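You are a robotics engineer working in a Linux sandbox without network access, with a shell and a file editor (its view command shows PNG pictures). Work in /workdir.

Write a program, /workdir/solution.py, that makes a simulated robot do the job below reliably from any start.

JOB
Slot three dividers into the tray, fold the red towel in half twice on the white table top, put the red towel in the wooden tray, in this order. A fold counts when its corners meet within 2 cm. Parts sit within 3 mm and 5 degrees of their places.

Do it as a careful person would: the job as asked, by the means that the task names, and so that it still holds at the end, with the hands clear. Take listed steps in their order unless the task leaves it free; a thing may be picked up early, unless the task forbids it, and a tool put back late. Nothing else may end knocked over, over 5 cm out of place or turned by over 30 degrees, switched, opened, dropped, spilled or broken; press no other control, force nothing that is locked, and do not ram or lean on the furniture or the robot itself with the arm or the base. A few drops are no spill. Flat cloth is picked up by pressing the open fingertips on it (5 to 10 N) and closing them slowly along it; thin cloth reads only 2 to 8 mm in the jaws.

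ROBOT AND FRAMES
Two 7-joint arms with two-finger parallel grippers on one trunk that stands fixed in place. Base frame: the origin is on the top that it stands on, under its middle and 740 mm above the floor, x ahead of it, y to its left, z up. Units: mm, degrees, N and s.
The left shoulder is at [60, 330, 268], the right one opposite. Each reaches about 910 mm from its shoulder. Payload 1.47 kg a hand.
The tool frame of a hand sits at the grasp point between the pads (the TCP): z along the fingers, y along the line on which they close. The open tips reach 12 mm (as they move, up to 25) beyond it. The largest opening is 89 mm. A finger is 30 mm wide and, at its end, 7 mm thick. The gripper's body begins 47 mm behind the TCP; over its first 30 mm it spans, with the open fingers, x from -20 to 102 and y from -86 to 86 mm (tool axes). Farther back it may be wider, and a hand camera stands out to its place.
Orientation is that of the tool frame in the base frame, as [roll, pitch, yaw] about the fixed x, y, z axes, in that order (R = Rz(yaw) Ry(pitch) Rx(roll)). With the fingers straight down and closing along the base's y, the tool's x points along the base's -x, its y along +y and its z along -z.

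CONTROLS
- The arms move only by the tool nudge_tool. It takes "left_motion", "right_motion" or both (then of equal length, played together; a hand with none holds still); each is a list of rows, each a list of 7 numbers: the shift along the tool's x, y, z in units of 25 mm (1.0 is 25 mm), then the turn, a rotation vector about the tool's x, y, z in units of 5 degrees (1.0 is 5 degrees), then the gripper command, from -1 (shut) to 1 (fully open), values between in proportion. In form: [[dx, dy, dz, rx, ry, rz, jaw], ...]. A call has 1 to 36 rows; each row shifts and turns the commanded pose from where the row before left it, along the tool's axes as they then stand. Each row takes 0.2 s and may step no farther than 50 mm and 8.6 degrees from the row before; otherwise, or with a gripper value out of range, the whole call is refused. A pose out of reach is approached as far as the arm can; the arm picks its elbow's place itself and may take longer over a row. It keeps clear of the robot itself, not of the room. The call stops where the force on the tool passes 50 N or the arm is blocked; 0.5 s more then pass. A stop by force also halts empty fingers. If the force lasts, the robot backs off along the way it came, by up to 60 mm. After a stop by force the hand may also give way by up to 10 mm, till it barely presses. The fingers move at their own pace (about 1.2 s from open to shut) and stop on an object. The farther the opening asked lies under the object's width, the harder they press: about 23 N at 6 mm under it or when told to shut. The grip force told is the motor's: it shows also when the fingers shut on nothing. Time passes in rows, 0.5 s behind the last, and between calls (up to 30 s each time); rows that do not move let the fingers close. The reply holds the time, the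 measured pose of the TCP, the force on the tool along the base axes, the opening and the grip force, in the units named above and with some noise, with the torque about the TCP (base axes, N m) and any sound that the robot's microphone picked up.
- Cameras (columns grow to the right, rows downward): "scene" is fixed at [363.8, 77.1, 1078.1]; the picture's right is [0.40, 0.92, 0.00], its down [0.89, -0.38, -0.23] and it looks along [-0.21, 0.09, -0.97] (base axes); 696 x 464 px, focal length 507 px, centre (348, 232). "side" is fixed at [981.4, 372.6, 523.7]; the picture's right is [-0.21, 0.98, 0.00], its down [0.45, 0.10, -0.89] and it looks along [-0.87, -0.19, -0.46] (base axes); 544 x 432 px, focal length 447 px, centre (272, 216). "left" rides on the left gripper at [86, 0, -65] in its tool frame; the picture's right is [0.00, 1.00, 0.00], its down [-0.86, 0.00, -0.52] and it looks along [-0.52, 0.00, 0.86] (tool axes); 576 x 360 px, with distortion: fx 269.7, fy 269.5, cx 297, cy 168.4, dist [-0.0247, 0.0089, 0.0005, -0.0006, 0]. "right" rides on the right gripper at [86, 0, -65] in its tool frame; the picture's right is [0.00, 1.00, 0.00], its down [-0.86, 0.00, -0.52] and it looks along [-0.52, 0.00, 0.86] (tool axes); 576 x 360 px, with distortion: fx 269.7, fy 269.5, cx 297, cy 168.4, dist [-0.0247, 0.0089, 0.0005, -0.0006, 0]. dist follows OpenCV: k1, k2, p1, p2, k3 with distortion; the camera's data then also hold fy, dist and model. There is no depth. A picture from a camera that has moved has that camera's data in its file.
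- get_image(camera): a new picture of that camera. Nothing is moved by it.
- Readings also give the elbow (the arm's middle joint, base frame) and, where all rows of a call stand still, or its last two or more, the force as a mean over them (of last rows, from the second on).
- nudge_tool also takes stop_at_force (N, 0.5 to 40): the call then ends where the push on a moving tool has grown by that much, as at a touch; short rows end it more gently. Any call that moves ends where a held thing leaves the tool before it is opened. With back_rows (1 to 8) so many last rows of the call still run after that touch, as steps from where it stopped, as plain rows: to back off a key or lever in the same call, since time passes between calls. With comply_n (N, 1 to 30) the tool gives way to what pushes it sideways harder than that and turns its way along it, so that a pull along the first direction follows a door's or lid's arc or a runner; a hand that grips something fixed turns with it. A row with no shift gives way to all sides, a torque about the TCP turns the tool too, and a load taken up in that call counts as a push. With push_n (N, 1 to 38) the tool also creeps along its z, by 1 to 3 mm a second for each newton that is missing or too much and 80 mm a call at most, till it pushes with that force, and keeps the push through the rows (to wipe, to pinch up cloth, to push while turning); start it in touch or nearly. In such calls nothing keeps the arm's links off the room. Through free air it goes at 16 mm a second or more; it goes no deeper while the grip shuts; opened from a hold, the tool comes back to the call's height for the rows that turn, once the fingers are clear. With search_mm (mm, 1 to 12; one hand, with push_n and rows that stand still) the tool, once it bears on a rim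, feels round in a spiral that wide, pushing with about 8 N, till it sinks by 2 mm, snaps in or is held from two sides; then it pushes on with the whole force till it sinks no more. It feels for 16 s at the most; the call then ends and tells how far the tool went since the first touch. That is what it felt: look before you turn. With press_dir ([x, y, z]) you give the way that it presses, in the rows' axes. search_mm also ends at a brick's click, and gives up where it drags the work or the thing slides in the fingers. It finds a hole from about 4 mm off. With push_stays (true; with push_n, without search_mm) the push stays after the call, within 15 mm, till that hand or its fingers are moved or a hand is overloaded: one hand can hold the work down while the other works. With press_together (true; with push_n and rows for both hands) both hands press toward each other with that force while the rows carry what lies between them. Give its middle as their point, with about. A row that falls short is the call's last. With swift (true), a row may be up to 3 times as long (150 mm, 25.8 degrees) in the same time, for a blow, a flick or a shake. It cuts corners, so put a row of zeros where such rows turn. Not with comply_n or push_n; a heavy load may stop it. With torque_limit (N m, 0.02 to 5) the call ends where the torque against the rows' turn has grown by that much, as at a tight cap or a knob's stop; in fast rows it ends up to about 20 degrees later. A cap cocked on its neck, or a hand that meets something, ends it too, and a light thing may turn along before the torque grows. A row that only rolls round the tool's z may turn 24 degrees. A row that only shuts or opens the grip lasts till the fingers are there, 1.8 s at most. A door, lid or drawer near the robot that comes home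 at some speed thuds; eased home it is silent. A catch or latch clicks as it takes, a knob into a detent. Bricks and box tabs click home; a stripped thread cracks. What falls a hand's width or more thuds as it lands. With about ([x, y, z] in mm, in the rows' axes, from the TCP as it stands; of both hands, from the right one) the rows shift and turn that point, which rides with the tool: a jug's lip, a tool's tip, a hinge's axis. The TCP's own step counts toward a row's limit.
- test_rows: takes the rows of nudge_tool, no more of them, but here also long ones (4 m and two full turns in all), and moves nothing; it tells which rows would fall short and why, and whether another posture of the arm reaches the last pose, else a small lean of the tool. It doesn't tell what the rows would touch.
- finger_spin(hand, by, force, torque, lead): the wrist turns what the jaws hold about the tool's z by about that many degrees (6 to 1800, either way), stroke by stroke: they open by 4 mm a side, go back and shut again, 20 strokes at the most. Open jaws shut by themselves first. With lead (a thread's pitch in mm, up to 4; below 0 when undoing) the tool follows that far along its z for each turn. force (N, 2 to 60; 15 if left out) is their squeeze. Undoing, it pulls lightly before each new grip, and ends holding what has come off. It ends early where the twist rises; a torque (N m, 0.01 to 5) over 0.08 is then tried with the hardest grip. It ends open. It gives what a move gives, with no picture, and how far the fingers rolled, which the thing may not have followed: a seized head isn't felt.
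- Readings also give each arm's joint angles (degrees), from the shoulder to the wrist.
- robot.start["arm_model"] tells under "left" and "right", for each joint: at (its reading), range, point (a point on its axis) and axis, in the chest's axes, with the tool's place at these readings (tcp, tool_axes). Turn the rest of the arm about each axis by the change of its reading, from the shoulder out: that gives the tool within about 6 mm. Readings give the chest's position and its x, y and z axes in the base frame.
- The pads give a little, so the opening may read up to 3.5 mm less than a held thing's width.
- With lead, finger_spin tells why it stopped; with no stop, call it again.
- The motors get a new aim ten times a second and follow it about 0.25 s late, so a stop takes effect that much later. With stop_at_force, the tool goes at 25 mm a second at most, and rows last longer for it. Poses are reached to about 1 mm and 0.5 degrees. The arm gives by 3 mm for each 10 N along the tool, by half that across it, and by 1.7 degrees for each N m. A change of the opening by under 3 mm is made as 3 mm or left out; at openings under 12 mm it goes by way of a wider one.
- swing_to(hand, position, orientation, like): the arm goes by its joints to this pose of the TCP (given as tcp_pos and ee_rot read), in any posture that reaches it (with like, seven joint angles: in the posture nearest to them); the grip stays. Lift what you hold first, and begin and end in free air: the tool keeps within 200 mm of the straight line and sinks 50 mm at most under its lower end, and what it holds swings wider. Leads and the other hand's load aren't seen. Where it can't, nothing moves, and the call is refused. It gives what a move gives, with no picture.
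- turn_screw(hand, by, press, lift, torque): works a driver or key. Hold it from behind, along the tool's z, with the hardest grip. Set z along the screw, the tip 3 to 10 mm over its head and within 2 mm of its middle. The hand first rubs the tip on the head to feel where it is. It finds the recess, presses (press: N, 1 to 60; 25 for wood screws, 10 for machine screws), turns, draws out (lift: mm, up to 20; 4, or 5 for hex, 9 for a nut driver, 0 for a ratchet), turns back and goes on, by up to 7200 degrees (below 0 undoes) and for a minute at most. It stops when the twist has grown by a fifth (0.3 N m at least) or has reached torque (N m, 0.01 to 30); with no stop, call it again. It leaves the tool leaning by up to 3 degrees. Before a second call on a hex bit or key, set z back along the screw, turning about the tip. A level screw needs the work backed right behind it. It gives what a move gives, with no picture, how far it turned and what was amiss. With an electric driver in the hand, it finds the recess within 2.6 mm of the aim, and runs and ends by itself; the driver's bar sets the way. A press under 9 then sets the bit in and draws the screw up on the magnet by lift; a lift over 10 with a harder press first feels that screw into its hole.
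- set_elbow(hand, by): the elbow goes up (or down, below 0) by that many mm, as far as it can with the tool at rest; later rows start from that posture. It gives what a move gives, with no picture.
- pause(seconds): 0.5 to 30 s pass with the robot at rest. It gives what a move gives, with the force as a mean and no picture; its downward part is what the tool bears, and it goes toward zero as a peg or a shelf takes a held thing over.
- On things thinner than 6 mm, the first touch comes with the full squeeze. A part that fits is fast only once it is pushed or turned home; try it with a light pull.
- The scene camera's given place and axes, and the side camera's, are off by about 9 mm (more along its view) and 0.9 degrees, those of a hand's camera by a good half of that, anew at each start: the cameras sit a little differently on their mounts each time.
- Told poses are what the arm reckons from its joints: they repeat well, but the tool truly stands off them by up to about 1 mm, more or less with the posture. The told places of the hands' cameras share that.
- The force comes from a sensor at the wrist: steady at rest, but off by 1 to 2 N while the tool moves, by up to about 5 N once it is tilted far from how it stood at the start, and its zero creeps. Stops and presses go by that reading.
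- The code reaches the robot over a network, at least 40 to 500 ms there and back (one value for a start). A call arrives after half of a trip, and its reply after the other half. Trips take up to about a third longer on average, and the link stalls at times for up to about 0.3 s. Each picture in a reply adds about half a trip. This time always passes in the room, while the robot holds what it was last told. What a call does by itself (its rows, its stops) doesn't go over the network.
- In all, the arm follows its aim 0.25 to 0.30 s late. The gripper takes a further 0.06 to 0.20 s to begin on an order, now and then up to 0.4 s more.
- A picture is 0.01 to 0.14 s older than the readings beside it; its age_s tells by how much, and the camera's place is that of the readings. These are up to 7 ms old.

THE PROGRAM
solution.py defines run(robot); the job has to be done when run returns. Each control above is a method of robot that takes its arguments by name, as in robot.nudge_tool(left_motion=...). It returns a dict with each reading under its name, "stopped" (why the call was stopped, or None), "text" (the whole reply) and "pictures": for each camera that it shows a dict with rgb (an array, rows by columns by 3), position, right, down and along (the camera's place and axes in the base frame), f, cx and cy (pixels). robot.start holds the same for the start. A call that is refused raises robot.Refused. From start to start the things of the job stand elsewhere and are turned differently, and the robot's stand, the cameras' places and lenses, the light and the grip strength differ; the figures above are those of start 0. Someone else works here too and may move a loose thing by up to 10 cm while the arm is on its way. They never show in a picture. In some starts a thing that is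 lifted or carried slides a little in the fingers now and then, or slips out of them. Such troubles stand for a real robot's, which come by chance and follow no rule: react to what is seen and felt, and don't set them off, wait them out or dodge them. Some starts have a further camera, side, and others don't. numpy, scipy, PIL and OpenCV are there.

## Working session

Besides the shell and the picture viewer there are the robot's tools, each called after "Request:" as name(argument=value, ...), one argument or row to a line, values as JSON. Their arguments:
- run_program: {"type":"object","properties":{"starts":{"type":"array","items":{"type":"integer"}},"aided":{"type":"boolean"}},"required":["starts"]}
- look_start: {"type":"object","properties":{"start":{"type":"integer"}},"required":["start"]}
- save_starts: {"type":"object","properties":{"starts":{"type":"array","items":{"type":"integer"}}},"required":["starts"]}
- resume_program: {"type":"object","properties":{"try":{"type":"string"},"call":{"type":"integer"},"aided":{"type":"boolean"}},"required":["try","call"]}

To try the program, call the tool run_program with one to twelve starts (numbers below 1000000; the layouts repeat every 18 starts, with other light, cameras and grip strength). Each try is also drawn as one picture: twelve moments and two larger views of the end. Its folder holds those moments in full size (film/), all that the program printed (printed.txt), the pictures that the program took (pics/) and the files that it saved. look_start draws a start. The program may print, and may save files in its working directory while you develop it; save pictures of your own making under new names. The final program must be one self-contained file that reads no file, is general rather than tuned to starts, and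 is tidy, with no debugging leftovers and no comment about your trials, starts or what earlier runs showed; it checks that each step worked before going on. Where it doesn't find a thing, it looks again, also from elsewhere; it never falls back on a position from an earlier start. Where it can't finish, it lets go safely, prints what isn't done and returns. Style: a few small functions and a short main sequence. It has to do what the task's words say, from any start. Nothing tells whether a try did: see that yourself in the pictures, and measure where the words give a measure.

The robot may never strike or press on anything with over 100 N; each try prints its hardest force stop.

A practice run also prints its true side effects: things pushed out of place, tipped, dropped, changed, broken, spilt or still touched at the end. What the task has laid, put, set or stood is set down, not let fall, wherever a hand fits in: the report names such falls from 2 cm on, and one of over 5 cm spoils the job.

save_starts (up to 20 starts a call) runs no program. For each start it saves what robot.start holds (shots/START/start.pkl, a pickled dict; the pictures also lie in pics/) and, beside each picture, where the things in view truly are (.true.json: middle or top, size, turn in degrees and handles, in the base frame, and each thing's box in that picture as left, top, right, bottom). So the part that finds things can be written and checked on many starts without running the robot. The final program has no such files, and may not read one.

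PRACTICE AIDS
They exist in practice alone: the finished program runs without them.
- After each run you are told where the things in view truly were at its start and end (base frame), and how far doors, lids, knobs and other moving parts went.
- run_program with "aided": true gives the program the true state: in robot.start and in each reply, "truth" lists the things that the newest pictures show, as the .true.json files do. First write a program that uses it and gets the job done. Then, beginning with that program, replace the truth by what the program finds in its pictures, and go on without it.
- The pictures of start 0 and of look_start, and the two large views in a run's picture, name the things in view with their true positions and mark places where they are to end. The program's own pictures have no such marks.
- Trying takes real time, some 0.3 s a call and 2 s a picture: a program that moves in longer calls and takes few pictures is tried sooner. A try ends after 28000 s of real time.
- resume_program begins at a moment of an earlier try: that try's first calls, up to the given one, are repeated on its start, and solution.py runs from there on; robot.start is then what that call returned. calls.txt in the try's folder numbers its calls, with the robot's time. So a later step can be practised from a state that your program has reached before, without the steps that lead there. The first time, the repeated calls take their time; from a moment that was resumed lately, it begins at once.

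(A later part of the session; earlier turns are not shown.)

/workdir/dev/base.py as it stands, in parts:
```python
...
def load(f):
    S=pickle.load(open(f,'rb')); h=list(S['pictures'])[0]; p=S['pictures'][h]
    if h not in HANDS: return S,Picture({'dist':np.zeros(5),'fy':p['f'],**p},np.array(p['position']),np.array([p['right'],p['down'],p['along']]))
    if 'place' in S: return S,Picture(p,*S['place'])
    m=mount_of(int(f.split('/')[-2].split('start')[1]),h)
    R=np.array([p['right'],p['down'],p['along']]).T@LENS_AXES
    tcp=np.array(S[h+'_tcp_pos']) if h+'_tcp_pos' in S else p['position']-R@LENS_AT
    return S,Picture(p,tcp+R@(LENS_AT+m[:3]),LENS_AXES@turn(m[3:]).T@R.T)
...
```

```bash
cd /workdir && cat dev/tv.py && cat dev/cam.py
```

```text
# ---------------------------------------------------------------- seeing the towel
LONG, SHORT, CHECK = 430., 320., 45.
MARGINS = ((39, 29), (39, 19), (29, 19), (29, 29))    # per corner: first stripe along its long and its short edge
Corner = namedtuple('Corner', 'point inward name flaw gap')


def lifted(xy, z):
    return np.concatenate([xy, np.full(np.shape(xy)[:-1] + (1,), z)], -1)


def grid(xs, ys):
    return np.stack(np.meshgrid(xs, ys, indexing='ij'), -1).astype(float)


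def redness(pic, xy, z=2.):
    _, red, yellow = pic.colour
    return pick(red - yellow * .8, pic.project(lifted(xy, z)))


def towel_outline(pic, z=2.):
    """The towel's outline at height z, a point every millimetre."""
    xy = grid(np.arange(-100, 650, 1.), np.arange(-760, 760, 1.))
    mask = (redness(pic, xy, z) > .42).astype(np.uint8)
    mask = cv2.morphologyEx(mask, cv2.MORPH_OPEN, np.ones((3, 3)))
    mask = cv2.morphologyEx(mask, cv2.MORPH_CLOSE, cv2.getStructuringElement(cv2.MORPH_ELLIPSE, (23, 23)))
    contours = [c for c in cv2.findContours(mask, cv2.RETR_EXTERNAL, cv2.CHAIN_APPROX_NONE)[0] if cv2.contourArea(c) > 900]
    need(contours, 'the towel is not in view')
    contour = max(contours, key=cv2.contourArea)[:, 0]
    points = gaussian_filter1d(xy[contour[:, 1], contour[:, 0]], 1., axis=0, mode='wrap')
    way = np.r_[0, np.cumsum(np.linalg.norm(np.diff(points, axis=0), axis=1))]
    points = np.stack([np.interp(np.arange(way[-1]), way, c) for c in points.T], 1)
    return points[::int(np.sign(cv2.contourArea(points.astype(np.float32), True)))]


def tips(outline, arm=30):
    """The outline's sharp convex points, each with the bearing that leads inward."""
    behind, ahead = np.roll(outline, arm, 0) - outline, np.roll(outline, -arm, 0) - outline
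    angle = (bearing(behind.T) - bearing(ahead.T)) % 360
    sharp = (angle == minimum_filter1d(angle, arm + 5, mode='wrap')) & (angle < 135)
    return zip(outline[sharp], (bearing(ahead.T) + angle / 2)[sharp])


def plaid(s, first):
    """Redness at distance s inside an edge whose first stripe lies at `first`."""
    return (.25 + .75 * np.clip((np.abs(wrap(s - first, CHECK)) - 5.2) / 4 + .5, 0, 1)) * np.clip(s / 3 + .5, 0, 1)


def corner_near(pic, spot, hand):
    """The tip of the outline near a spot that best matches one of the towel's corners; `flaw` is under 1 for a true one."""
    s, wide = np.arange(-14, 72., 2), np.arange(-52, 86., 2)
    mask = np.float32((s[:, None] + s > 30) | (np.minimum(s[:, None], s) < -2))
    kinds = [(name, np.float32(np.outer(*[plaid(s, first) for first in margins[::SIDE[hand]]]))) for name, margins in enumerate(MARGINS)]
    outline, found = towel_outline(pic), [Corner(spot, 0, 0, np.inf, 0)]
    for tip, inward in tips(outline):
        for angle in inward + np.arange(-26, 27, 2) if np.linalg.norm(tip - spot) < 70 else ():
            ways = quadrant(angle - 45).T
            patch = np.nan_to_num(redness(pic, tip + grid(wide, wide) @ ways), nan=.6)
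            patch = np.float32(np.clip(patch / max(.5, np.percentile(patch[30:, 30:], 80)), 0, 1))
            power = cv2.matchTemplate(patch ** 2, mask, cv2.TM_CCORR)
            for name, pattern in kinds:
                errors = power - 2 * cv2.matchTemplate(patch, pattern * mask, cv2.TM_CCORR) + np.sum(pattern ** 2 * mask)
                error, _, at, _ = cv2.minMaxLoc(errors)
                point = tip + (2 * np.array(at[::-1]) + wide[0] - s[0]) @ ways
                found.append(Corner(point, wrap(angle), name, np.sqrt(max(error, 0) / mask.sum()) / .15,
                                    np.linalg.norm(outline - point, axis=1).min()))
    return min(found, key=lambda corner: corner.flaw)


def red_mask(pic):
    """The largest red patch of a picture, with its pale stripes filled in."""
    _, red, yellow = pic.colour
    red = cv2.medianBlur(red - 1.2 * np.maximum(yellow, 0), 3)
    mask = cv2.morphologyEx(np.uint8(red > .13), cv2.MORPH_CLOSE, cv2.getStructuringElement(cv2.MORPH_ELLIPSE, (11, 11)))
    labels = cv2.connectedComponents(mask)[1]
    sizes = np.bincount(labels[red > .45], minlength=1)
    sizes[0] = 200
    return (labels == sizes.argmax()) & (mask > 0)


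def hanging_tips(pic):
    """Rays to the lowest points of the towel, lowest first, in a picture that is upside down."""
    mask = red_mask(pic)
    rows = gaussian_filter1d(np.where(mask.any(0), mask.argmax(0), 360.), .7) + 1e-6 * np.arange(mask.shape[1])
    columns = np.flatnonzero((rows == minimum_filter1d(rows, 25)) & mask.any(0))
    pixels = sorted(((u, mask[:, u].argmax()) for u in columns), key=lambda pixel: pixel[1])[:4]
    return pic.rays(pixels) if pixels else []


def lowest_tip(pics, axis):
    """The lowest tip of a towel that hangs about an upright axis, and how wide it looks in each picture; or None."""
    points = [meeting([pic.position for pic in pics], rays) for rays in product(*map(hanging_tips, pics))]
    points = [(tip[2] + 5 * miss, tip) for tip, miss in points if miss < 12 and np.linalg.norm(tip[:2] - axis) < 140]
    if not points:
        return None
    tip = min(points, key=lambda point: point[0])[1]
    across = np.arange(-45, 46.)[:, None]
    return tip, [np.nansum(pick(np.float32(red_mask(pic)), pic.project(tip + [0, 0, 25] + across * pic.axes[0]))) for pic in pics]


def stripe_place(profile, s):
    """Where a profile of redness, sampled at the places s, has its pale stripes; and how clear they are."""
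    wave = np.mean((np.mean(profile) - profile) * np.exp(2j * np.pi * s / CHECK)) / np.mean(profile)
    return np.angle(wave) / 2 / np.pi * CHECK, abs(wave)


def stripe_at_edge(pic, guess, outward):
    """Where the stripe nearest to `guess` meets the towel's edge, and the bearing out of that edge; or None."""
    way = (towel_outline(pic) - guess) @ quadrant(outward)
    near = (np.abs(way[:, 1]) < 40) & (np.abs(way[:, 0]) < 70)
    if near.sum() < 50:
        return None
    slope, offset = np.polyfit(way[near, 1], way[near, 0], 1)
    point, outward = guess + offset * unit(outward), outward - np.degrees(np.arctan(slope))
    s = np.arange(-CHECK, CHECK)
    place, clear = stripe_place(redness(pic, point + grid(np.arange(-40, -5, 3), s) @ quadrant(outward).T).mean(0), s)
    log('stripe', guess, point, outward, place, clear) #D
    return (point + place * unit(outward + 90), outward) if clear > .12 else None


def rectangle(outline):
    """Middle, heading and size of the smallest rectangle round an outline, and the share of it that is filled."""
    heading = wrap(cv2.minAreaRect(np.float32(outline))[2], 90)
    low, high = np.percentile(outline @ quadrant(heading), [8, 92], axis=0)
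    return quadrant(heading) @ (low + high) / 2, heading, high - low, cv2.contourArea(np.float32(outline)) / np.prod(high - low)


def corner_stack(pic, ways, name, z):
    """The folded towel's outer corner toward two ways (columns), and how far short of it corner `name` lies on top."""
    way = towel_outline(pic, z) @ ways
    tip = way[way.sum(1).argmax()]
    edges = way[np.linalg.norm(way - tip, axis=1) < 35].max(0)
    s = np.arange(CHECK) + 14
    patch = redness(pic, (edges - grid(s, s)) @ ways.T, z)
    return ways @ edges, np.array([stripe_place(patch.mean(1 - i), s - MARGINS[name][i] - 14)[0] + 14 for i in (0, 1)])


# ---------------------------------------------------------------- cameras
LENS_AT = np.array([86., 0., -64.5])
LENS_AXES = np.array([[0., 1., 0.], [-.856, 0., -.517], [-.517, 0., .856]])
FINGER = np.array([[[-12.6, 43.67, -20], [-12.6, 43.67, 6]], [[-10, 43.73, 11.2], [10, 43.55, 10.92]],
                   [[16.8, 46.9, 10.5], [16.8, 48.9, 10.55]], [[17.5, 50.3, 7], [17.5, 50.3, 0]],
                   [[10, 56.8, -9], [10, 56.9, -18]]])       # outline of an open finger as its camera sees it


def turn(rotvec):
    return Rotation.from_rotvec(rotvec, degrees=True).as_matrix()


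class Picture:
    def __init__(self, data, position, axes):
        self.data, self.position, self.axes = data, position, axes

    @cached_property
    def gray(self):
        return cv2.GaussianBlur(self.data['rgb'].astype(np.float32).mean(2), (0, 0), .6)

    @cached_property
    def colour(self):
        """Per pixel: log brightness, redness and yellowness, all zero on the white table."""
        L = np.log(cv2.GaussianBlur(self.data['rgb'].astype(np.float32), (0, 0), .7) + 4)
        light, red, yellow = L.mean(2), L[..., 0] - L[..., 1], L[..., 1] - L[..., 2]
        white = light > np.percentile(light, 80)
        return [c - np.median(c[white]) for c in (light, red, yellow)]

    @cached_property
    def pale(self):
        """Per pixel: about 1 on the dividers' pale wood and 0 on all else."""
        light, red, yellow = self.colour
        return np.maximum((yellow - 1.5 * red) * np.exp(light) / .15, -.2)

    @cached_property
    def brown(self):
        light, red, _ = self.colour
        return np.float32((light < -.45) & (np.abs(cv2.blur(red, (3, 3)) - .36) < .24))

    def project(self, points):
        d = self.data
        Y = (points - self.position) @ self.axes.T
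        x, y = (Y[..., i] / np.maximum(Y[..., 2], 1e-3) for i in (0, 1))
        k1, k2, p1, p2, _ = d['dist']
        r2 = np.minimum(x * x + y * y, 4)
        g = 1 + r2 * (k1 + r2 * k2)
        return np.stack([d['f'] * (x * g + 2 * p1 * x * y + p2 * (r2 + 2 * x * x)) + d['cx'],
                         d['fy'] * (y * g + p1 * (r2 + 2 * y * y) + 2 * p2 * x * y) + d['cy']], -1)

    def rays(self, pixels):
        d = self.data
        K = np.array([[d['f'], 0, d['cx']], [0, d['fy'], d['cy']], [0, 0, 1]])
        flat = cv2.undistortPoints(np.array(pixels, float).reshape(-1, 1, 2), K, np.array(d['dist'], float))[:, 0]
        rays = np.c_[flat, np.ones(len(flat))] @ self.axes
        return rays / np.linalg.norm(rays, axis=1, keepdims=True)

    def hit(self, pixels, z):
        """Points at height z that these pixels show."""
        rays = self.rays(pixels)
        return self.position + rays * ((z - self.position[2]) / rays[:, 2:])


def meeting(origins, rays):
    """The point nearest to some rays, and its mean distance from them."""
    across = [np.eye(3) - np.outer(ray, ray) for ray in rays]
    point = np.linalg.solve(sum(across), sum(A @ origin for A, origin in zip(across, origins)))
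    return point, np.mean([np.linalg.norm(A @ (point - origin)) for A, origin in zip(across, origins)])


def pick(image, pixels):
    """Values of an image at pixel places; NaN outside of it."""
    flat = pixels.reshape(-1, 2).T[::-1]
    return map_coordinates(image, flat, order=1, cval=np.nan).reshape(pixels.shape[:-1])


def along(segments, spacing, least=2):
    """Points on line segments, and for each a point a little farther on."""
    points = [(a + (b - a) * s, a + (b - a) * (s + .001)) for a, b in segments
              for n in [int(np.linalg.norm(b - a) / spacing) + least] for s in (np.arange(n) + .5) / n]
    return np.array(points).transpose(1, 0, 2)


def normals(pixels, onward):
    t = onward - pixels
    return t[:, ::-1] * [1, -1] / np.linalg.norm(t, axis=1, keepdims=True)


def steepest(image, pixels, normal, reach):
    """Places near `pixels` where the image rises most steeply along `normal`, and that slope."""
    s = np.arange(-reach - .5, reach + .6, .25)
    profile = pick(image, pixels[:, None] + normal[:, None] * s[:, None])
    slope = gaussian_filter1d(np.nan_to_num(np.gradient(profile, .25, axis=1)), 2.5, axis=1)
    k, i = slope[:, 1:-1].argmax(1) + 1, np.arange(len(pixels))
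    a, b, c = slope[i, k - 1], slope[i, k], slope[i, k + 1]
    offset = s[k] + .25 * np.clip((a - c) / np.minimum(2 * (a - 2 * b + c), -1e-9), -1, 1)
    return pixels + normal * offset[:, None], b * np.isfinite(profile).all(1)


def fit_edges(views, guess, reaches, prior, least):
    """Fit parameters so that model edges lie on rising edges of images; gives them and the share of edge found.

    `views` lists (image, model); model(q) gives pixels on the edges and pixels a little farther on, clockwise.
    """
    q = np.array(guess, float)
    for reach in reaches:
        found = []
        for image, model in views:
            pixels, onward = model(q)
            normal = normals(pixels, onward)
            found.append((model, normal, *steepest(image, pixels, normal, reach)))

        def miss(p):
            return np.concatenate([((model(p)[0] - seen) * normal).sum(1) * (slope > least)
                                   for model, normal, seen, slope in found] + [(p - guess) * prior])

        fit = least_squares(miss, q, loss='cauchy', f_scale=reach / 6, diff_step=1e-5, max_nfev=30)
        q = fit.x
    slopes = np.concatenate([f[3] for f in found])
    return q, np.sum((slopes > least) & (np.abs(fit.fun[:len(slopes)]) < .8)) / max(1, np.sum(slopes != 0))


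def find_mount(shots):
    """Shift and turn of a hand camera on its mount, from pictures of its own open fingers."""
    outline = along(np.r_[FINGER, FINGER[:, ::-1] * [1, -1, 1]], 1.2)

    def model(m):
        return Picture(shots[0], LENS_AT + m[:3], LENS_AXES @ turn(m[3:]).T).project(outline)

    images = [Picture(shot, None, None).gray for shot in shots]
    light, normal = np.log(np.max(images, axis=0) + 5), normals(*model(np.zeros(6)))

    def contrast(m):
        pixels = model(m)[0]
        return np.nansum(np.minimum(pick(light, pixels + 4 * normal) - pick(light, pixels - 4 * normal), .4))

    shifts = product(range(-14, 15, 2), range(-14, 15, 2), range(-12, 13, 4))
    guess = max((np.r_[LENS_AXES.T @ shift, 0, 0, 0] for shift in shifts), key=contrast)
    return fit_edges([(image, model) for image in images], guess, (7, 4, 2.5), [0, 0, 0, .6, .6, .6], 3)


def box(*size):
    return np.array(list(product((-.5, .5), repeat=3))) * size


def outline_of(pic, corners, middle, axes):
    """The edges of a convex body that bound it in a picture, clockwise, in the body's own axes."""
    Y = (middle + corners @ axes.T - pic.position) @ pic.axes.T
    hull = cv2.convexHull((Y[:, :2] / Y[:, 2:]).astype(np.float32), returnPoints=False)[:, 0]
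    return np.stack([corners[hull], corners[np.roll(hull, -1)]], 1)
```

```bash
cd /workdir && cat dev/div.py && cat dev/dv.py && cat dev/base.py dev/lg.py dev/sv.py dev/ov.py dev/zz.py; nproc; free -g
```

```text
# ---------------------------------------------------------------- handling the dividers
# `side` is 1 where the tray stands on the left and -1 where it stands on the right.
CARRY = 200.    # height at which a divider clears all things, even if it hangs askew


def lookouts(rig, side):
    """Pictures from high up that cover the table between them."""
    near, far = HANDS[::side]
    for hand, x, y in ((near, 390, -40), (near, 380, 330), (near, 330, 620), (near, 520, 100), (far, 390, -330)):
        rig.stand_clear(OTHER[hand])
        yield rig.look(hand, [x, y * side], 450)


def find_tray(rig):
    for x in (400, 330, 480):
        for hand in HANDS:
            tray = see_tray(rig.look(hand, [x, 480 * SIDE[hand]], 500))
            if tray:
                return see_tray(rig.look(hand, tray.middle + [0, 60 * SIDE[hand]], 420, 90 * SIDE[hand])) or tray
    raise Setback('the tray is not in view')


def inspect_tray(rig, tray):
    """The tray as it stands now, the dividers that are seated in it by their slots, and the picture."""
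    side = int(np.sign(tray.middle[1]))
    for height in (330, 450, 330, 330):
        above = in_slot(tray, SLOTS[1]).middle + in_slot(tray, 0).axes @ [60, 0, 0]
        pic = rig.look(HANDS[::side][0], above, height, 90 * side)
        seen = see_tray(pic, tray)
        if seen and np.linalg.norm(seen.middle - tray.middle) < 25:
            return seen, {slot: in_slot(seen, slot) for slot in SLOTS if is_seated(pic, in_slot(seen, slot))}, pic
        tray = seen or find_tray(rig)
    raise Setback('the tray is not in view')


def pose_for(hold, middle, axes):
    """The tool's pose that holds a divider that way; `axes` are the divider's length, the way between the fingers and the way along them."""
    return pose_of(hold.hand, middle + axes @ [hold.offset, 0, -20 if hold.by_edges else -25], axes @ turn([0, hold.pitch, 0]))


def best_grasp(side, divider):
    """How to take a divider, and the tool's pose for it: by its edges if it lies flat, else by its faces."""
    by_edges, found = abs(divider.axes[2, 1]) > .7, []
    hands, down = HANDS[::-side if by_edges else side], divider.axes[:, 1 if by_edges else 2]
    for (offset, pitch), hand, way in product(((30, 0), (60, 0), (80, -20)), hands, (1, -1)):
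        x, z, hold = divider.axes[:, 0] * way, down * -np.sign(down[2]), Hold(hand, offset, pitch, by_edges)
        pose = pose_for(hold, divider.middle, np.c_[x, np.cross(z, x), z])
        wrist, camera = backed(pose, 180)[:2], pose[:2] + 105 * x[:2]
        own, twist = wrist - SHOULDER[hand], abs(wrap(pose[3] - bearing(wrist - SHOULDER[hand])))
        room = min(0, np.hypot(*own) - 215, 700 - np.hypot(*own), np.linalg.norm(wrist - SHOULDER[OTHER[hand]]) - 148, 2 * (145 - twist),
                   np.hypot(*wrist) - 140, max(wrist[0] - 65, wrist[1] * SIDE[hand]),
                   *[np.linalg.norm(point - post) - 105 for post in (0, *SHOULDER.values()) for point in (camera, pose[:2])])
        found.append((hands.index(hand) + offset / 100 - pitch / 10 + twist / 1000 - room, hold, pose))
    return min(found, key=lambda grasp: grasp[0])[1:]


def locate_divider(rig, side, patch, seated):
    """Look at a divider from right above it, and from both sides too if it doesn't stand upright."""
    near, far = HANDS[::side]
    hand = near if np.linalg.norm(patch[0] - SHOULDER[near]) < 720 else far
    rig.stand_clear(OTHER[hand])

    def view(across):
        ahead = wrap(heading, 180) if np.linalg.norm(spot - SHOULDER[hand]) > 300 else heading_near(heading, bearing(spot - SHOULDER[hand]))
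        return rig.look(hand, spot + quadrant(ahead) @ [30, across], 260, ahead, 20)

    for _ in range(3):
        spot, heading, _ = patch
        pic = view(0)
        patch = spot_divider(pic, spot, 260, seated, .004) or spot_divider(pic, spot, 260, seated)
        need(patch, 'a divider was lost from view')
        if np.linalg.norm(patch[0] - spot) < 12 and abs(wrap(patch[1] - heading, 180)) < 15:
            break
    spot, heading, width = patch
    if width < 25:
        return fit_divider([pic], np.r_[spot, 29], attitude(heading), (14, 7, 3, 2), [.02, .05, 3, 9, 3, .05, .1])
    pics = [pic, view(70), view(-70)]
    fits = [fit_divider(pics, pic.hit(pic.project(np.r_[spot, 30]), z)[0], attitude(heading, 0, roll), (22, 12, 6, 3, 2), [.02] * 6 + [9])
            for z in (5, 30, 55) for roll in (-45, 0, 45, 90)]
    return max(fits, key=lambda fit: fit.share)


def backed(pose, distance):
    return np.r_[pose[:3] - distance * attitude(*pose[3:])[:, 2], pose[3:]]


def bring(rig, hand, *poses, arc=False):
    for pose in poses:
        need(rig.move({hand: pose}, 35, arc) and rig.holds(hand), 'a divider slipped or was out of reach')


def hand_over(rig, hold):
    """Pass a divider to the other hand, which takes it by its faces at the free end."""
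    giver, taken = hold.hand, Hold(OTHER[hold.hand], 62, 0, False)
    rig.park(taken.hand)
    pose = pose_for(hold, np.array([310, 0, 150]), attitude(180, 0, 45 * hold.by_edges * SIDE[giver]))
    bring(rig, giver, [300, 0, CARRY, rig.pose(giver)[3], hold.pitch], pose)
    for _ in range(3):
        held = held_divider(rig.picture(giver), rig.read(giver, 'tcp_pos'), rig.axes(giver), hold)
        log('to hand over', held.middle, angles_of(held.axes), held.share); dv(rig) #D
        x, z = -held.axes[:, 0], held.axes[:, 2] * -np.sign(held.axes[2, 2])
        pose = pose_for(taken, held.middle, np.c_[x, np.cross(z, x), z])
        rig.grip({taken.hand: 50})
        rig.swing(taken.hand, backed(pose, 80) + [40, 0, 0, 0, 0, 0])
        rig.move({taken.hand: backed(pose, 60)})
        if rig.move({taken.hand: pose}, 15, stop_at_force=8):
            rig.grip({taken.hand: 0})
        show(rig, 'handed') #D
        if rig.holds(taken.hand):
            withdraw(rig, giver, 70 if hold.by_edges else 40)
            return taken
        withdraw(rig, taken.hand, 50)
        need(rig.holds(giver), 'a divider slipped')
    raise Setback('a divider was missed by the other hand')


def withdraw(rig, hand, opening):
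    """Open a hand and take it away from the other one."""
    rig.grip({hand: opening})
    rig.move({hand: backed(rig.pose(hand), 70)}, 25)
    rig.move({hand: [300, 160 * SIDE[hand], 300, rig.pose(hand)[3]]})
    rig.stand_clear(hand)


def fetch_divider(rig, side, pic, seated):
    """Get a divider that isn't seated into the hand on the tray's side, upright and held by its faces."""
    near, far = HANDS[::side]
    patches = (spot_divider(pic, pic.hit([[297, 168]], 30)[0, :2], 460, seated) for pic in chain([pic], lookouts(rig, side)))
    patch = next(filter(None, patches), None)
    need(patch, 'no further divider is in view')
    divider = locate_divider(rig, side, patch, seated)
    hold, pose = best_grasp(side, divider)
    hand, width, opening = (hold.hand, 47, 64) if hold.by_edges else (hold.hand, 6, 26)
    log('divider', divider.middle, divider.share, hold, pose); dv(rig) #D
    rig.stand_clear(OTHER[hand])
    rig.jaw[hand] = opening
    rig.swing(hand, backed(pose, 90))
    need(rig.move({hand: backed(pose, 40)}, 25), 'a divider is out of reach')
    rig.move({hand: backed(pose, -3 * hold.by_edges)}, 5 if hold.by_edges else 12, stop_at_force=3 if hold.by_edges else 6)
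    if hold.by_edges:
        rig.move({hand: backed(rig.pose(hand), 3)})
    rig.grip({hand: 0})
    show(rig, 'gripped') #D
    if abs(rig.read(hand, 'gripper_width') - width) > 4:
        rig.grip({hand: opening})
    rig.shift(hand, CARRY, 20)
    need(rig.holds(hand), 'a divider was missed')
    while hold.by_edges or hold.pitch or hold.hand == far:
        hold = hand_over(rig, hold)
    return hold


def insert_divider(rig, hold, tray, slot):
    """Lower the held divider into a slot; where it lands on a rim or rib, lift it, look again and try a little to the side."""
    hand, side, lever = hold.hand, SIDE[hold.hand], 0
    if rig.pose(hand)[1] * side < 200:
        bring(rig, hand, [360, 220 * side, CARRY, 10 * side], arc=True)
    for along, across in ((0, 0), (0, 0), (1.5, 0), (0, 1.7), (0, -1.7), (3, 0), (1.5, 3), (1.5, -3)):
        for _ in range(3):
            place, known = in_slot(tray, slot), tray
            rig.swing(hand, [*(place.middle[:2] + 30 * place.axes[:2, 0]), CARRY, bearing(place.axes[:, 0]), 10])
            need(rig.holds(hand), 'a divider slipped')
            pic = rig.picture(hand)
            tray = see_tray(pic, known)
            need(tray, 'the tray was lost from view')
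            if np.linalg.norm(tray.middle - known.middle) < 10:
                break
        tcp, axes, place = rig.read(hand, 'tcp_pos'), rig.axes(hand), in_slot(tray, slot)
        held = held_divider(pic, tcp, axes, hold)
        log('held', axes.T @ (held.middle - tcp), Rotation.from_matrix(axes.T @ held.axes).as_rotvec(degrees=True), held.share, 'place', place.middle); dv(rig, hand) #D
        need(held.share > .5 and (tcp - held.middle) @ held.axes[:, 2] > -41 and abs(held.axes[:, 0] @ axes[:, 2]) < .25, 'a divider slid in the fingers')
        back = place.axes @ held.axes.T
        seat = place.middle + place.axes @ [-along * np.sign(lever), across, 0] + back @ (tcp - held.middle)
        above, below = (pose_of(hand, seat + [0, 0, z], back @ axes) for z in (44, -4))
        bring(rig, hand, above, above)
        log('above', rig.pose(hand) - above) #D
        before = rig.read(hand, 'wrist_torque')
        rig.move({hand: below}, 4, stop_at_force=10)
        lever = (rig.read(hand, 'wrist_torque') - before) @ place.axes[:, 1]
        show(rig, 'down %.1f lever %.2f' % (rig.pose(hand)[2] - seat[2], lever)) #D
        if rig.pose(hand)[2] < seat[2] + 8 or not rig.holds(hand):
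            return rig.grip({hand: 22})
        rig.move({hand: above}, 15)
    raise Setback('a divider did not go into its slot')


def set_down(rig, hand, tray):
    """Stand a held divider on the tray's free floor, or else lower it to the table's middle, and let go."""
    if SIDE[hand] * tray.middle[1] > 0 and rig.read(hand, 'gripper_width') < 10:
        heading = heading_near(tray.heading, 0)
        pose = [*(tray.middle - 55 * unit(tray.heading) + 35 * unit(heading)), CARRY, heading]
    else:
        pose = [320, 120 * np.sign(tray.middle[1]), CARRY, -40 * SIDE[hand]]
    rig.shift(hand, CARRY)
    rig.swing(hand, pose)
    if rig.holds(hand):
        rig.shift(hand, 20, 5, stop_at_force=6)
        show(rig, 'set down') #D
        rig.grip({hand: rig.read(hand, 'gripper_width') + 20})


def slot_dividers(rig, tray):
    """Fill the tray's slots; gives the tray as it stands then."""
    side = int(np.sign(tray.middle[1]))
    for _ in range(14):
        for hand in HANDS:
            if rig.pose(hand)[2] < 140:
                rig.shift(hand, 150, 20)
        rig.stand_clear(HANDS[::side][1])
        tray, seated, pic = inspect_tray(rig, tray)
        if len(seated) == len(SLOTS):
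            return tray
        try:
            hold = fetch_divider(rig, side, pic, list(seated.values()))
            insert_divider(rig, hold, tray, next(slot for slot in SLOTS if slot not in seated))
        except Setback as setback:
            log('SETBACK', setback, rig.state['t'], _C[0]) #D
            for hand in rig.holders():
                set_down(rig, hand, tray)
    raise Setback('the dividers are not all in their slots')


# ---------------------------------------------------------------- seeing the tray and the dividers
TRAY, DIVIDER = box(374, 215, 40), np.r_[box(198, 6, 40), box(190, 6, 48)]
SLOTS = (147.5, 112.5, 77.5)                          # from the tray's middle
Tray = namedtuple('Tray', 'middle heading')           # the heading leads toward the slots
Divider = namedtuple('Divider', 'middle axes share')  # axes: length, thickness and height, as of a tool that holds its faces
Hold = namedtuple('Hold', 'hand offset pitch by_edges')


def best_patch(pic, image, z, spot, reach, sizes, pull=0.):
    """Contrast, middle, heading and width of the level rectangle that stands out most; `pull` favours one through `spot`."""
    s = np.arange(-reach, reach + 1, 2.)
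    plan = np.float32(np.nan_to_num(pick(image, pic.project(lifted(spot + grid(s, s), z))), nan=.3))
    found = []
    for heading in range(-90, 90, 2):
        turned = cv2.warpAffine(plan, cv2.getRotationMatrix2D((reach / 2, reach / 2), -heading, 1), plan.shape)
        for size in sizes:
            cells = np.int32(size)[::-1] // 4 * 2 + 1
            inner, outer = (cv2.boxFilter(turned, -1, n, normalize=False) for n in (cells, cells + 10))
            contrast = inner / cells.prod() - (outer - inner) / ((cells + 10).prod() - cells.prod())
            i, j = np.unravel_index(np.argmax(contrast - pull * np.abs(s)), plan.shape)
            found.append((contrast[i, j] - pull * abs(s[j]), contrast[i, j], spot + quadrant(heading) @ s[[i, j]], heading, size[1]))
    return max(found, key=lambda patch: patch[0])[1:]


def see_tray(pic, known=None):
    """The tray in a picture, or None. Its slots lie at the end with the pale ribs, or at the same end as known."""
    spot = known.middle if known else pic.hit([[297, 168]], 40)[0, :2]
    contrast, middle, heading, _ = best_patch(pic, pic.brown, 40, spot, 380 if known else 520, [(376, 216)])
    log('tray', contrast, middle, heading) #D
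    if contrast < .4:
        return None
    outline = along(outline_of(pic, TRAY, np.r_[middle, 20], turn([0, 0, heading])), 3)

    def model(q):
        return pic.project(np.r_[q[:2], 20] + outline @ turn([0, 0, q[2]]).T)

    q, _ = fit_edges([(-cv2.blur(pic.brown, (3, 3)), model)], np.r_[middle, heading], (14, 5), .05, .1)
    q, share = fit_edges([(pic.gray, model)], q, (3, 1.5), .05, 4)
    log('rim', np.round(q, 2).tolist(), share) #D
    if known:
        return Tray(q[:2], heading_near(q[2], known.heading))
    ribs = grid(np.arange(66, 160, 2), [-95, -92, 92, 95])
    lights = [pick(pic.colour[0], pic.project(lifted(q[:2] + ribs @ quadrant(q[2] + end).T, 38))) for end in (0, 180)]
    ripples = [np.nan_to_num(np.diff(light, axis=0)).std() for light in lights]
    log('ribs', ripples) #D
    return Tray(q[:2], q[2] + 180 * np.argmax(ripples))


def fit_divider(pics, middle, axes, reaches, prior, shine=0.):
    """Refine a divider's place on its outline; `prior` holds back its shift, its turn and how much thicker it may look.

    `shine` lets brightness count beside colour, for a dark background.
    """
    def model(pic):
        outline = along(outline_of(pic, DIVIDER, middle, axes), 3, 5)
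        return lambda q: pic.project(middle + (q[:3] + outline * [1, 1 + q[6] / 6, 1] @ turn(q[3:6]).T) @ axes.T)

    images = [-np.minimum(pic.pale, 1 if not shine else .7) - shine * pic.gray / np.percentile(pic.gray, 90) for pic in pics]
    for reach in reaches:
        q, share = fit_edges(list(zip(images, map(model, pics))), np.zeros(7), [reach], np.array(prior), .08)
        middle, axes = middle + axes @ q[:3], axes @ turn(q[3:6])
    return Divider(middle, axes, share)


def in_slot(tray, slot):
    """A divider as it sits in a slot, its length pointing away from the robot."""
    heading = heading_near(tray.heading + 90, 90 * np.sign(tray.middle[1]))
    return Divider(np.r_[tray.middle + slot * unit(tray.heading), 30], attitude(heading), 1.)


def is_seated(pic, place):
    """Whether a divider's top edge shows all along a slot, and no farther."""
    x = np.arange(-106, 107.)
    top = pick(pic.pale, pic.project(place.middle + lifted(grid(x, np.arange(-3, 4)), -24) @ place.axes.T)).max(1) > .2
    log('seated', top[np.abs(x) < 92].mean(), x[top].min(initial=0), x[top].max(initial=0)) #D
    return top[np.abs(x) < 92].mean() > .9 and top[np.abs(x) > 101].sum() < 3


def spot_divider(pic, spot, reach, seated, pull=0.):
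    """Rough middle, heading and width of a divider that isn't one of the seated ones, or None."""
    image = np.clip(pic.pale / .6, 0, 1)
    for middle, axes, _ in seated:
        cv2.fillConvexPoly(image, cv2.convexHull(np.int32(pic.project(middle + box(204, 12, 52) @ axes.T))), 0)
    contrast, *patch = best_patch(pic, image, 30, spot, reach, ((214, 7), (214, 20), (200, 34), (182, 44)), pull)
    log('spot', contrast, *patch) #D
    return patch if contrast > .35 else None


def held_divider(pic, tcp, axes, hold):
    """The divider in the fingers, from its edges and the front end that the hand's own camera sees."""
    x, axes = np.arange(10, 88, .5), axes @ turn([0, -hold.pitch, 0])
    middle, bottom = (20, 23) if hold.by_edges else (25, 49)
    strip = pick(pic.pale, pic.project(tcp + lifted(grid(x, [-1, 0, 1]), bottom) @ axes.T)).mean(1)
    end = x[np.argmax(np.cumsum(np.clip(np.nan_to_num(strip), 0, .6) - .25))]
    return fit_divider([pic], tcp + axes @ [end - 99, 0, middle], axes @ turn([90 * hold.by_edges, 0, 0]), (8, 4, 2), [.02, .1, .1, 1, .1, .1, 30], 2)
import sys,pickle,glob,time,os
sys.path.insert(0,'/workdir/dev')
exec(''.join(open(f'/workdir/dev/{n}.py').read() for n in ('lib1','cam','tv','dv')))
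LOG=[]
def log(*a): LOG.append(' '.join(map(str,a)))
from mont import mont
np.set_printoptions(precision=1,suppress=True,linewidth=200)
_M={}
def mount_of(st,h):
    if (st,h) not in _M: _M[st,h]=find_mount([pickle.load(open(f'/workdir/shots/{st}/start.pkl','rb'))['pictures'][h]])[0]
    return _M[st,h]
def load(f):
    S=pickle.load(open(f,'rb')); h=list(S['pictures'])[0]; p=S['pictures'][h]
    if h not in HANDS: return S,Picture({'dist':np.zeros(5),'fy':p['f'],**p},np.array(p['position']),np.array([p['right'],p['down'],p['along']]))
    if 'place' in S: return S,Picture(p,*S['place'])
    m=mount_of(int(f.split('/')[-2].split('start')[1]),h)
    R=np.array([p['right'],p['down'],p['along']]).T@LENS_AXES
    tcp=np.array(S[h+'_tcp_pos']) if h+'_tcp_pos' in S else p['position']-R@LENS_AT
    return S,Picture(p,tcp+R@(LENS_AT+m[:3]),LENS_AXES@turn(m[3:]).T@R.T)
def own(S):
    T=[t for t in S.get('truth',[]) if t['name']=='red towel']
    return np.array(T[0]['own_corners']) if T else None
def ortho(pic,c,S,res=1.,z=2.,ang=0):
    s=np.arange(-S/2,S/2,res); g=grid(s,s)@turn([0,0,ang])[:2,:2].T
    uv=pic.project(lifted(g+c[:2],z)).astype(np.float32); rgb=pic.data['rgb']
    return np.clip(cv2.remap(np.ascontiguousarray(rgb[:,:,::-1]),uv[...,0],uv[...,1],cv2.INTER_LINEAR)*(210/np.percentile(rgb,90)),0,255).astype(np.uint8)
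def files(runs,pats):
    return [f for r in runs.split(',') for d in sorted(glob.glob('/workdir/runs/'+r)) for f in sorted(glob.glob(d+'/snap_*')) if any(p in f.split('/')[-1] for p in pats.split(','))]
# compact log: lg.py runs regex-to-keep
import sys,glob,re
for d in [d for r in sys.argv[1].split(',') for d in sorted(glob.glob('/workdir/runs/'+r))]:
    out=[]
    for l in open(d+'/log.txt'):
        if not re.search(sys.argv[2],l): continue
        l=re.sub(r'F\[[^]]*\]|array|np\.\w+|\.0\b','',l); l=re.sub(r'(\d\d\.\d)\d+',r'\1',l); l=re.sub(r',? +',' ',l).strip()
        out.append(l[:int(sys.argv[3]) if len(sys.argv)>3 else 140])
    print('---',d.split('/')[-1]); print('\n'.join(out))
# raw snaps: sv.py runs cols pats scale
exec(open('/workdir/dev/base.py').read())
cols=int(sys.argv[2]); sc=float(sys.argv[4]) if len(sys.argv)>4 else 1
ims=[];labs=[]
for f in files(sys.argv[1],sys.argv[3]):
    s,pic=load(f); C=own(s); im=pic.data['rgb'][:,:,::-1]; k=sc*(.78 if 'scene' in f else 1)
    im=cv2.resize(np.clip(im*(200/np.percentile(im,90)),0,255).astype(np.uint8),None,fx=k,fy=k,interpolation=cv2.INTER_AREA)
    if C is not None:
        for i,(u,v) in enumerate((pic.project(C)*k).clip(-999,2999).astype(int).tolist()):
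            cv2.circle(im,(u,v),2,(0,255,0),-1); cv2.putText(im,str(i),(u+5,v),0,.5,(255,0,0),1)
    ims.append(im); labs.append(f.split('/')[-2].split('_start')[1]+' '+f.split('/')[-1][5:-4])
mont(ims,'/workdir/view/a.png',cols,1,labs)
# ortho views: ov.py runs cols pats size res [cx]
exec(open('/workdir/dev/base.py').read())
cols=int(sys.argv[2]); S=int(sys.argv[4]) if len(sys.argv)>4 else 600; res=float(sys.argv[5]) if len(sys.argv)>5 else 2.
ims=[];labs=[]
for f in files(sys.argv[1],sys.argv[3]):
    s,pic=load(f); C=own(s); o=towel_outline(pic)
    c=(o.min(0)+o.max(0))/2 if o is not None else np.array([300,0.])
    im=ortho(pic,c,S,res)
    if C is not None:
        for i,q in enumerate(pic.hit(pic.project(C),2)):
            u,v=((q[:2]-c+S/2)/res).astype(int)[::-1].tolist()
            cv2.circle(im,(u,v),2,(0,255,0),-1); cv2.putText(im,str(i),(u+5,v),0,.5,(255,0,0),1)
    ims.append(im); labs.append(f.split('/')[-2].split('_start')[1]+' '+f.split('/')[-1][5:-4].replace('left','L').replace('right','R')+' @%d,%d'%(c[0],c[1]))
mont(ims,'/workdir/view/a.png',cols,1,labs)
exec(open('/workdir/dev/base.py').read())
ims=[]
for f in sys.argv[2:]:
    f,box_=f.split('@'); f=glob.glob('/workdir/runs/'+f)[0]
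    s,pic=load(f); im=pic.data['rgb'][:,:,::-1]; x0,y0,x1,y1=map(int,box_.split(','))
    im=np.clip(im*(210/np.percentile(im,90)),0,255).astype(np.uint8)[y0:y1,x0:x1]
    k=float(sys.argv[1])/im.shape[0]; ims.append(cv2.resize(im,None,fx=k,fy=k,interpolation=cv2.INTER_CUBIC)[:int(sys.argv[1])])
h=min(i.shape[0] for i in ims); cv2.imwrite('/workdir/view/a.png',np.hstack([i[:h] for i in ims]))
2
               total        used        free      shared  buff/cache   available
Mem:               3           0           3           0           0           3
Swap:              0           0           0
```

```bash
cd /workdir && python3 dev/lg.py '069*,070*,071*' '^  T' 170; ls runs/071_start8; cat runs/071_start8/*.true.json 2>/dev/null | head -30; python3 - <<'E'
import pickle,glob
f=sorted(glob.glob('/workdir/runs/071_start8/snap_*'))[-1]
S=pickle.load(open(f,'rb'))
for t in S['truth']:
    if t['name']=='red towel': print(t)
E
```

```text
--- 069_start8
T #1 pinched t 340 call 9 ([[414 10 21] [418 292 1] [414 303 1] [411 15 16]] 0.46 47 'spread' 293)
T #2 slid t 343.7 call 12 ([[414 -13 146] [429 189 1] [427 200 1] [412 -8 141]] 0.35 172 'spread' 257)
T #3 slid t 343.7 call 13 ([[414 -13 146] [429 189 1] [427 200 1] [412 -8 141]] 0.35 172 'spread' 257)
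T #4 short t 348.6 call 16 ([[414 101 58] [429 189 1] [427 200 1] [412 104 51]] 0.28 83 'spread' 114)
T #5 short t 348.6 call 17 ([[414 101 58] [429 189 1] [427 200 1] [412 104 51]] 0.28 83 'spread' 114)
T #6 laid t 352.4 call 19 ([[414 150 18] [429 189 1] [427 200 1] [412 149 12]] 0.26 41 'spread' 54)
T #7 laid t 352.4 call 20 ([[414 150 18] [429 189 1] [427 200 1] [412 149 12]] 0.26 41 'spread' 54)
T #8 open t 359.4 call 22 ([[406 153 34] [429 189 1] [427 200 1] [411 148 19]] 0.26 34 'spread' 61)
T #9 open t 359.4 call 23 ([[406 153 33] [429 189 1] [427 200 1] [411 148 19]] 0.26 34 'spread' 60)
T #10 off t 361.3 call 25 ([[411 194 18] [430 189 1] [427 200 1] [409 167 23]] 0.26 29 'spread' 43)
T #11 off t 361.3 call 26 ([[411 194 18] [430 189 1] [427 200 1] [409 167 23]] 0.26 29 'spread' 43)
T #12 run t 372.8 call 32 ([[411 194 18] [430 189 1] [427 200 1] [409 167 23]] 0.26 29 'spread' 43)
--- 070_start8
T #1 secondfold t 317.4 call 3 ([[415 -11 2] [416 312 1] [414 321 1] [415 -6 1]] 0.51 9 'spread' 332)
T #2 pinched t 340 call 12 ([[415 7 18] [424 280 1] [422 289 1] [413 8 14]] 0.44 37 'spread' 282)
T #3 secondfold t 346 call 17 ([[404 33 116] [409 184 1] [408 193 1] [402 34 113]] 0.3 135 'spread' 197)
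T #4 secondfold t 346 call 18 ([[404 33 116] [409 184 1] [408 193 1] [402 34 113]] 0.3 135 'spread' 197)
T #5 secondfold t 349.2 call 20 ([[408 101 60] [409 184 1] [408 193 1] [406 102 56]] 0.27 79 'spread' 109)
T #6 secondfold t 349.2 call 21 ([[408 101 60] [409 184 1] [408 193 1] [406 102 56]] 0.27 79 'spread' 109)
T #7 laid t 354.1 call 24 ([[408 141 15] [410 185 1] [408 194 1] [407 140 12]] 0.26 32 'spread' 55)
T #8 laid t 354.1 call 25 ([[408 141 15] [410 185 1] [408 194 1] [407 140 12]] 0.26 32 'spread' 55)
T #9 off t 359.6 call 29 ([[408 183 17] [410 187 1] [408 194 1] [405 154 23]] 0.26 23 'spread' 45)
T #10 swept t 364.4 call 33 ([[409 185 14] [410 188 1] [408 194 1] [408 182 14]] 0.27 20 'spread' 17)
T #11 ironed t 367.8 call 36 ([[409 186 14] [410 189 1] [409 195 1] [406 182 45]] 0.27 45 'spread' 45)
T #12 stow t 380.4 call 42 ([[409 185 14] [410 189 1] [409 195 1] [410 171 21]] 0.27 21 'spread' 31)
T #13 pinched t 397.5 call 49 ([[403 174 15] [405 177 2] [403 183 1] [394 153 21]] 0.23 45 'spread' 37)
T #14 turned t 409.4 call 57 ([[204 221 16] [202 217 3] [204 209 1] [212 242 21]] 0.22 55 'spread' 39)
T #15 turned t 409.4 call 58 ([[204 221 16] [202 217 3] [204 209 1] [212 242 21]] 0.22 55 'spread' 39)
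T #16 rim t 413.9 call 61 ([[185 379 12] [182 376 3] [181 340 1] [193 390 16]] 0.21 100 'spread' 53)
T #17 rim t 413.9 call 62 ([[185 379 12] [182 376 3] [181 340 1] [193 390 16]] 0.21 100 'spread' 53)
T #18 in t 418.1 call 65 ([[181 465 21] [180 462 9] [176 451 39] [190 482 27]] 0.21 51 'spread' 36)
T #19 in t 418.1 call 66 ([[181 465 21] [180 462 9] [176 451 39] [190 482 27]] 0.21 51 'spread' 36)
T #20 in t 419.9 call 68 ([[182 494 21] [180 491 9] [176 451 20] [191 511 27]] 0.25 49 'spread' 62)
T #21 in t 419.9 call 69 ([[182 494 21] [180 491 9] [176 451 20] [191 511 27]] 0.25 49 'spread' 62)
T #22 stow t 428.7 call 74 ([[182 498 21] [181 494 9] [176 452 7] [190 515 27]] 0.26 47 'spread' 67)
--- 071_start8
T #1 secondfold t 317.4 call 3 ([[415 -11 2] [416 312 1] [414 321 1] [415 -6 1]] 0.51 9 'spread' 332)
T #2 pinched t 338.1 call 12 ([[413 8 19] [415 289 1] [412 300 1] [411 13 14]] 0.45 38 'spread' 292)
T #3 secondfold t 344.1 call 17 ([[404 32 117] [406 186 1] [403 197 1] [401 37 112]] 0.29 137 'spread' 201)
T #4 secondfold t 344.1 call 18 ([[404 32 117] [406 186 1] [403 197 1] [401 37 112]] 0.29 137 'spread' 201)
T #5 secondfold t 347.3 call 20 ([[404 104 60] [406 186 1] [403 197 1] [402 108 55]] 0.27 79 'spread' 110)
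T #6 secondfold t 347.3 call 21 ([[404 104 60] [406 186 1] [403 197 1] [401 108 55]] 0.27 79 'spread' 110)
T #7 laid t 352.3 call 24 ([[403 144 15] [407 187 1] [404 197 1] [402 143 10]] 0.26 33 'spread' 54)
T #8 laid t 352.3 call 25 ([[403 144 15] [407 187 1] [404 197 1] [402 143 10]] 0.26 33 'spread' 54)
T #9 off t 357.3 call 29 ([[404 186 20] [407 187 1] [404 197 1] [400 157 23]] 0.26 23 'spread' 45)
T #10 swept t 364 call 34 ([[407 199 10] [409 193 1] [405 202 1] [404 214 14]] 0.26 25 'spread' 25)
T #11 swept t 364 call 35 ([[407 199 10] [409 193 1] [405 202 1] [404 214 14]] 0.26 25 'spread' 25)
T #12 ironed t 367.4 call 38 ([[407 198 13] [409 194 1] [405 202 1] [403 213 45]] 0.26 45 'spread' 48)
T #13 ironed t 367.4 call 39 ([[407 198 13] [409 194 1] [405 202 1] [403 213 45]] 0.26 45 'spread' 48)
T #14 stow t 380.7 call 45 ([[407 199 8] [409 194 1] [405 202 1] [408 194 23]] 0.25 27 'spread' 23)
T #15 spine t 396.2 call 52 ([[400 175 13] [403 177 2] [401 195 1] [401 168 22]] 0.22 50 'spread' 34)
T #16 turned t 407.5 call 60 ([[187 226 12] [183 226 2] [184 207 1] [187 232 22]] 0.22 62 'spread' 32)
T #17 turned t 407.5 call 61 ([[187 226 12] [183 226 2] [184 207 1] [187 232 22]] 0.22 62 'spread' 32)
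T #18 rim t 412.3 call 64 ([[175 399 8] [173 398 4] [178 356 1] [175 396 15]] 0.2 106 'spread' 43)
T #19 rim t 412.3 call 65 ([[175 399 8] [173 398 4] [178 356 1] [175 396 15]] 0.2 106 'spread' 43)
T #20 in t 415.9 call 68 ([[169 464 16] [167 461 11] [170 485 32] [171 471 28]] 0.19 66 'spread' 32)
T #21 in t 415.9 call 69 ([[169 464 16] [167 461 11] [170 484 33] [171 470 28]] 0.18 66 'spread' 31)
T #22 in t 417.8 call 71 ([[174 479 15] [174 476 9] [174 480 32] [175 485 26]] 0.21 49 'spread' 23)
T #23 in t 417.8 call 72 ([[174 479 15] [174 476 9] [174 480 32] [175 485 26]] 0.21 49 'spread' 23)
T #24 stow t 425.3 call 77 ([[174 479 15] [174 476 9] [174 479 32] [175 484 27]] 0.22 47 'spread' 23)
calls.txt
film
film.png
log.txt
pics
printed.txt
snap_001_left_secondfold.pkl
snap_002_scene_pinched.pkl
snap_003_left_secondfold.pkl
snap_004_right_secondfold.pkl
snap_005_left_secondfold.pkl
snap_006_right_secondfold.pkl
snap_007_scene_laid.pkl
snap_008_right_laid.pkl
snap_009_right_off.pkl
snap_010_right_swept.pkl
snap_011_left_swept.pkl
snap_012_left_ironed.pkl
snap_013_right_ironed.pkl
snap_014_left_stow.pkl
snap_015_left_spine.pkl
snap_016_scene_turned.pkl
snap_017_left_turned.pkl
snap_018_scene_rim.pkl
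snap_019_left_rim.pkl
snap_020_scene_in.pkl
snap_021_left_in.pkl
snap_022_scene_in.pkl
snap_023_left_in.pkl
snap_024_left_stow.pkl
solution.py
{'name': 'red towel', 'centre': [275.0, 538.0, 16.0], 'corners': [[179.0, 606.0, 13.0], [173.0, 460.0, 7.0], [382.0, 479.0, 40.0], [376.0, 615.0, 7.0]], 'top_z': 47.0, 'own_corners': [[174.0, 479.0, 15.0], [174.0, 476.0, 9.0], [174.0, 479.0, 32.0], [175.0, 484.0, 27.0]], 'lies_open': 0.22}
```

```bash
cd /workdir && python3 dev/lg.py '070*,071*' '^  S|packet|seen|ends' 170; python3 dev/sv.py '071*' 3 'left_stow,spine,left_turned,left_rim,left_in' 0.9
```

```text
--- 070_start8
ends {'left': ([203. -7.]) 'right': ([414. -10.])}
S pinched t 340 call 11 | l [ 218 16 44 -180 0 0] w6.4 | r [397 9 44 0 0 0] w5.9
seen {'left': ([192. 196.]) 'right': ([406.4 193. ])}
seen {'left': ([192. 196.]) 'right': ([406.8 193. ])}
S t 354.1 call 25 | l [ 212 155 38 -180 0 12] w5.9 | r [391 152 38 0 0 -25] w5.9
S press t 366.3 call 34 | l [213 177 29 180 0 0] w0 | r [391 176 30 0 0 0] w0 stopped in row 5 (left hand): the force on the tool changed
packet [304.2 115.7] -2.438232421875 [207.5 159.1]
S pinched t 397.5 call 48 | l [301 66 46 178 0 0] w10.9 | r [ 320 -480 400 0 10 0] w0
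--- 071_start8
ends {'left': ([203.3 -7. ]) 'right': ([414. -10.])}
S pinched t 338.1 call 11 | l [218 18 44 180 0 0] w5.9 | r [396 11 44 0 0 0] w9.2
seen {'left': ([188.4 197. ]) 'right': ([402.8 196.8])}
seen {'left': ([188. 197.]) 'right': ([403.8 197. ])}
S t 352.3 call 25 | l [209 157 39 180 0 12] w5.9 | r [388 157 38 0 0 -25] w8.7
S press t 365.9 call 36 | l [209 197 31 180 0 0] w16 | r [388 198 31 0 0 0] w16 stopped in row 5 (right hand): the force on the tool changed
packet [302.2 128.5] -1.4081268310546875 [208.2 158.8]
S pinched t 396.2 call 51 | l [299 80 44 179 0 0] w7.3 | r [ 321 -479 400 0 10 0] w16
```

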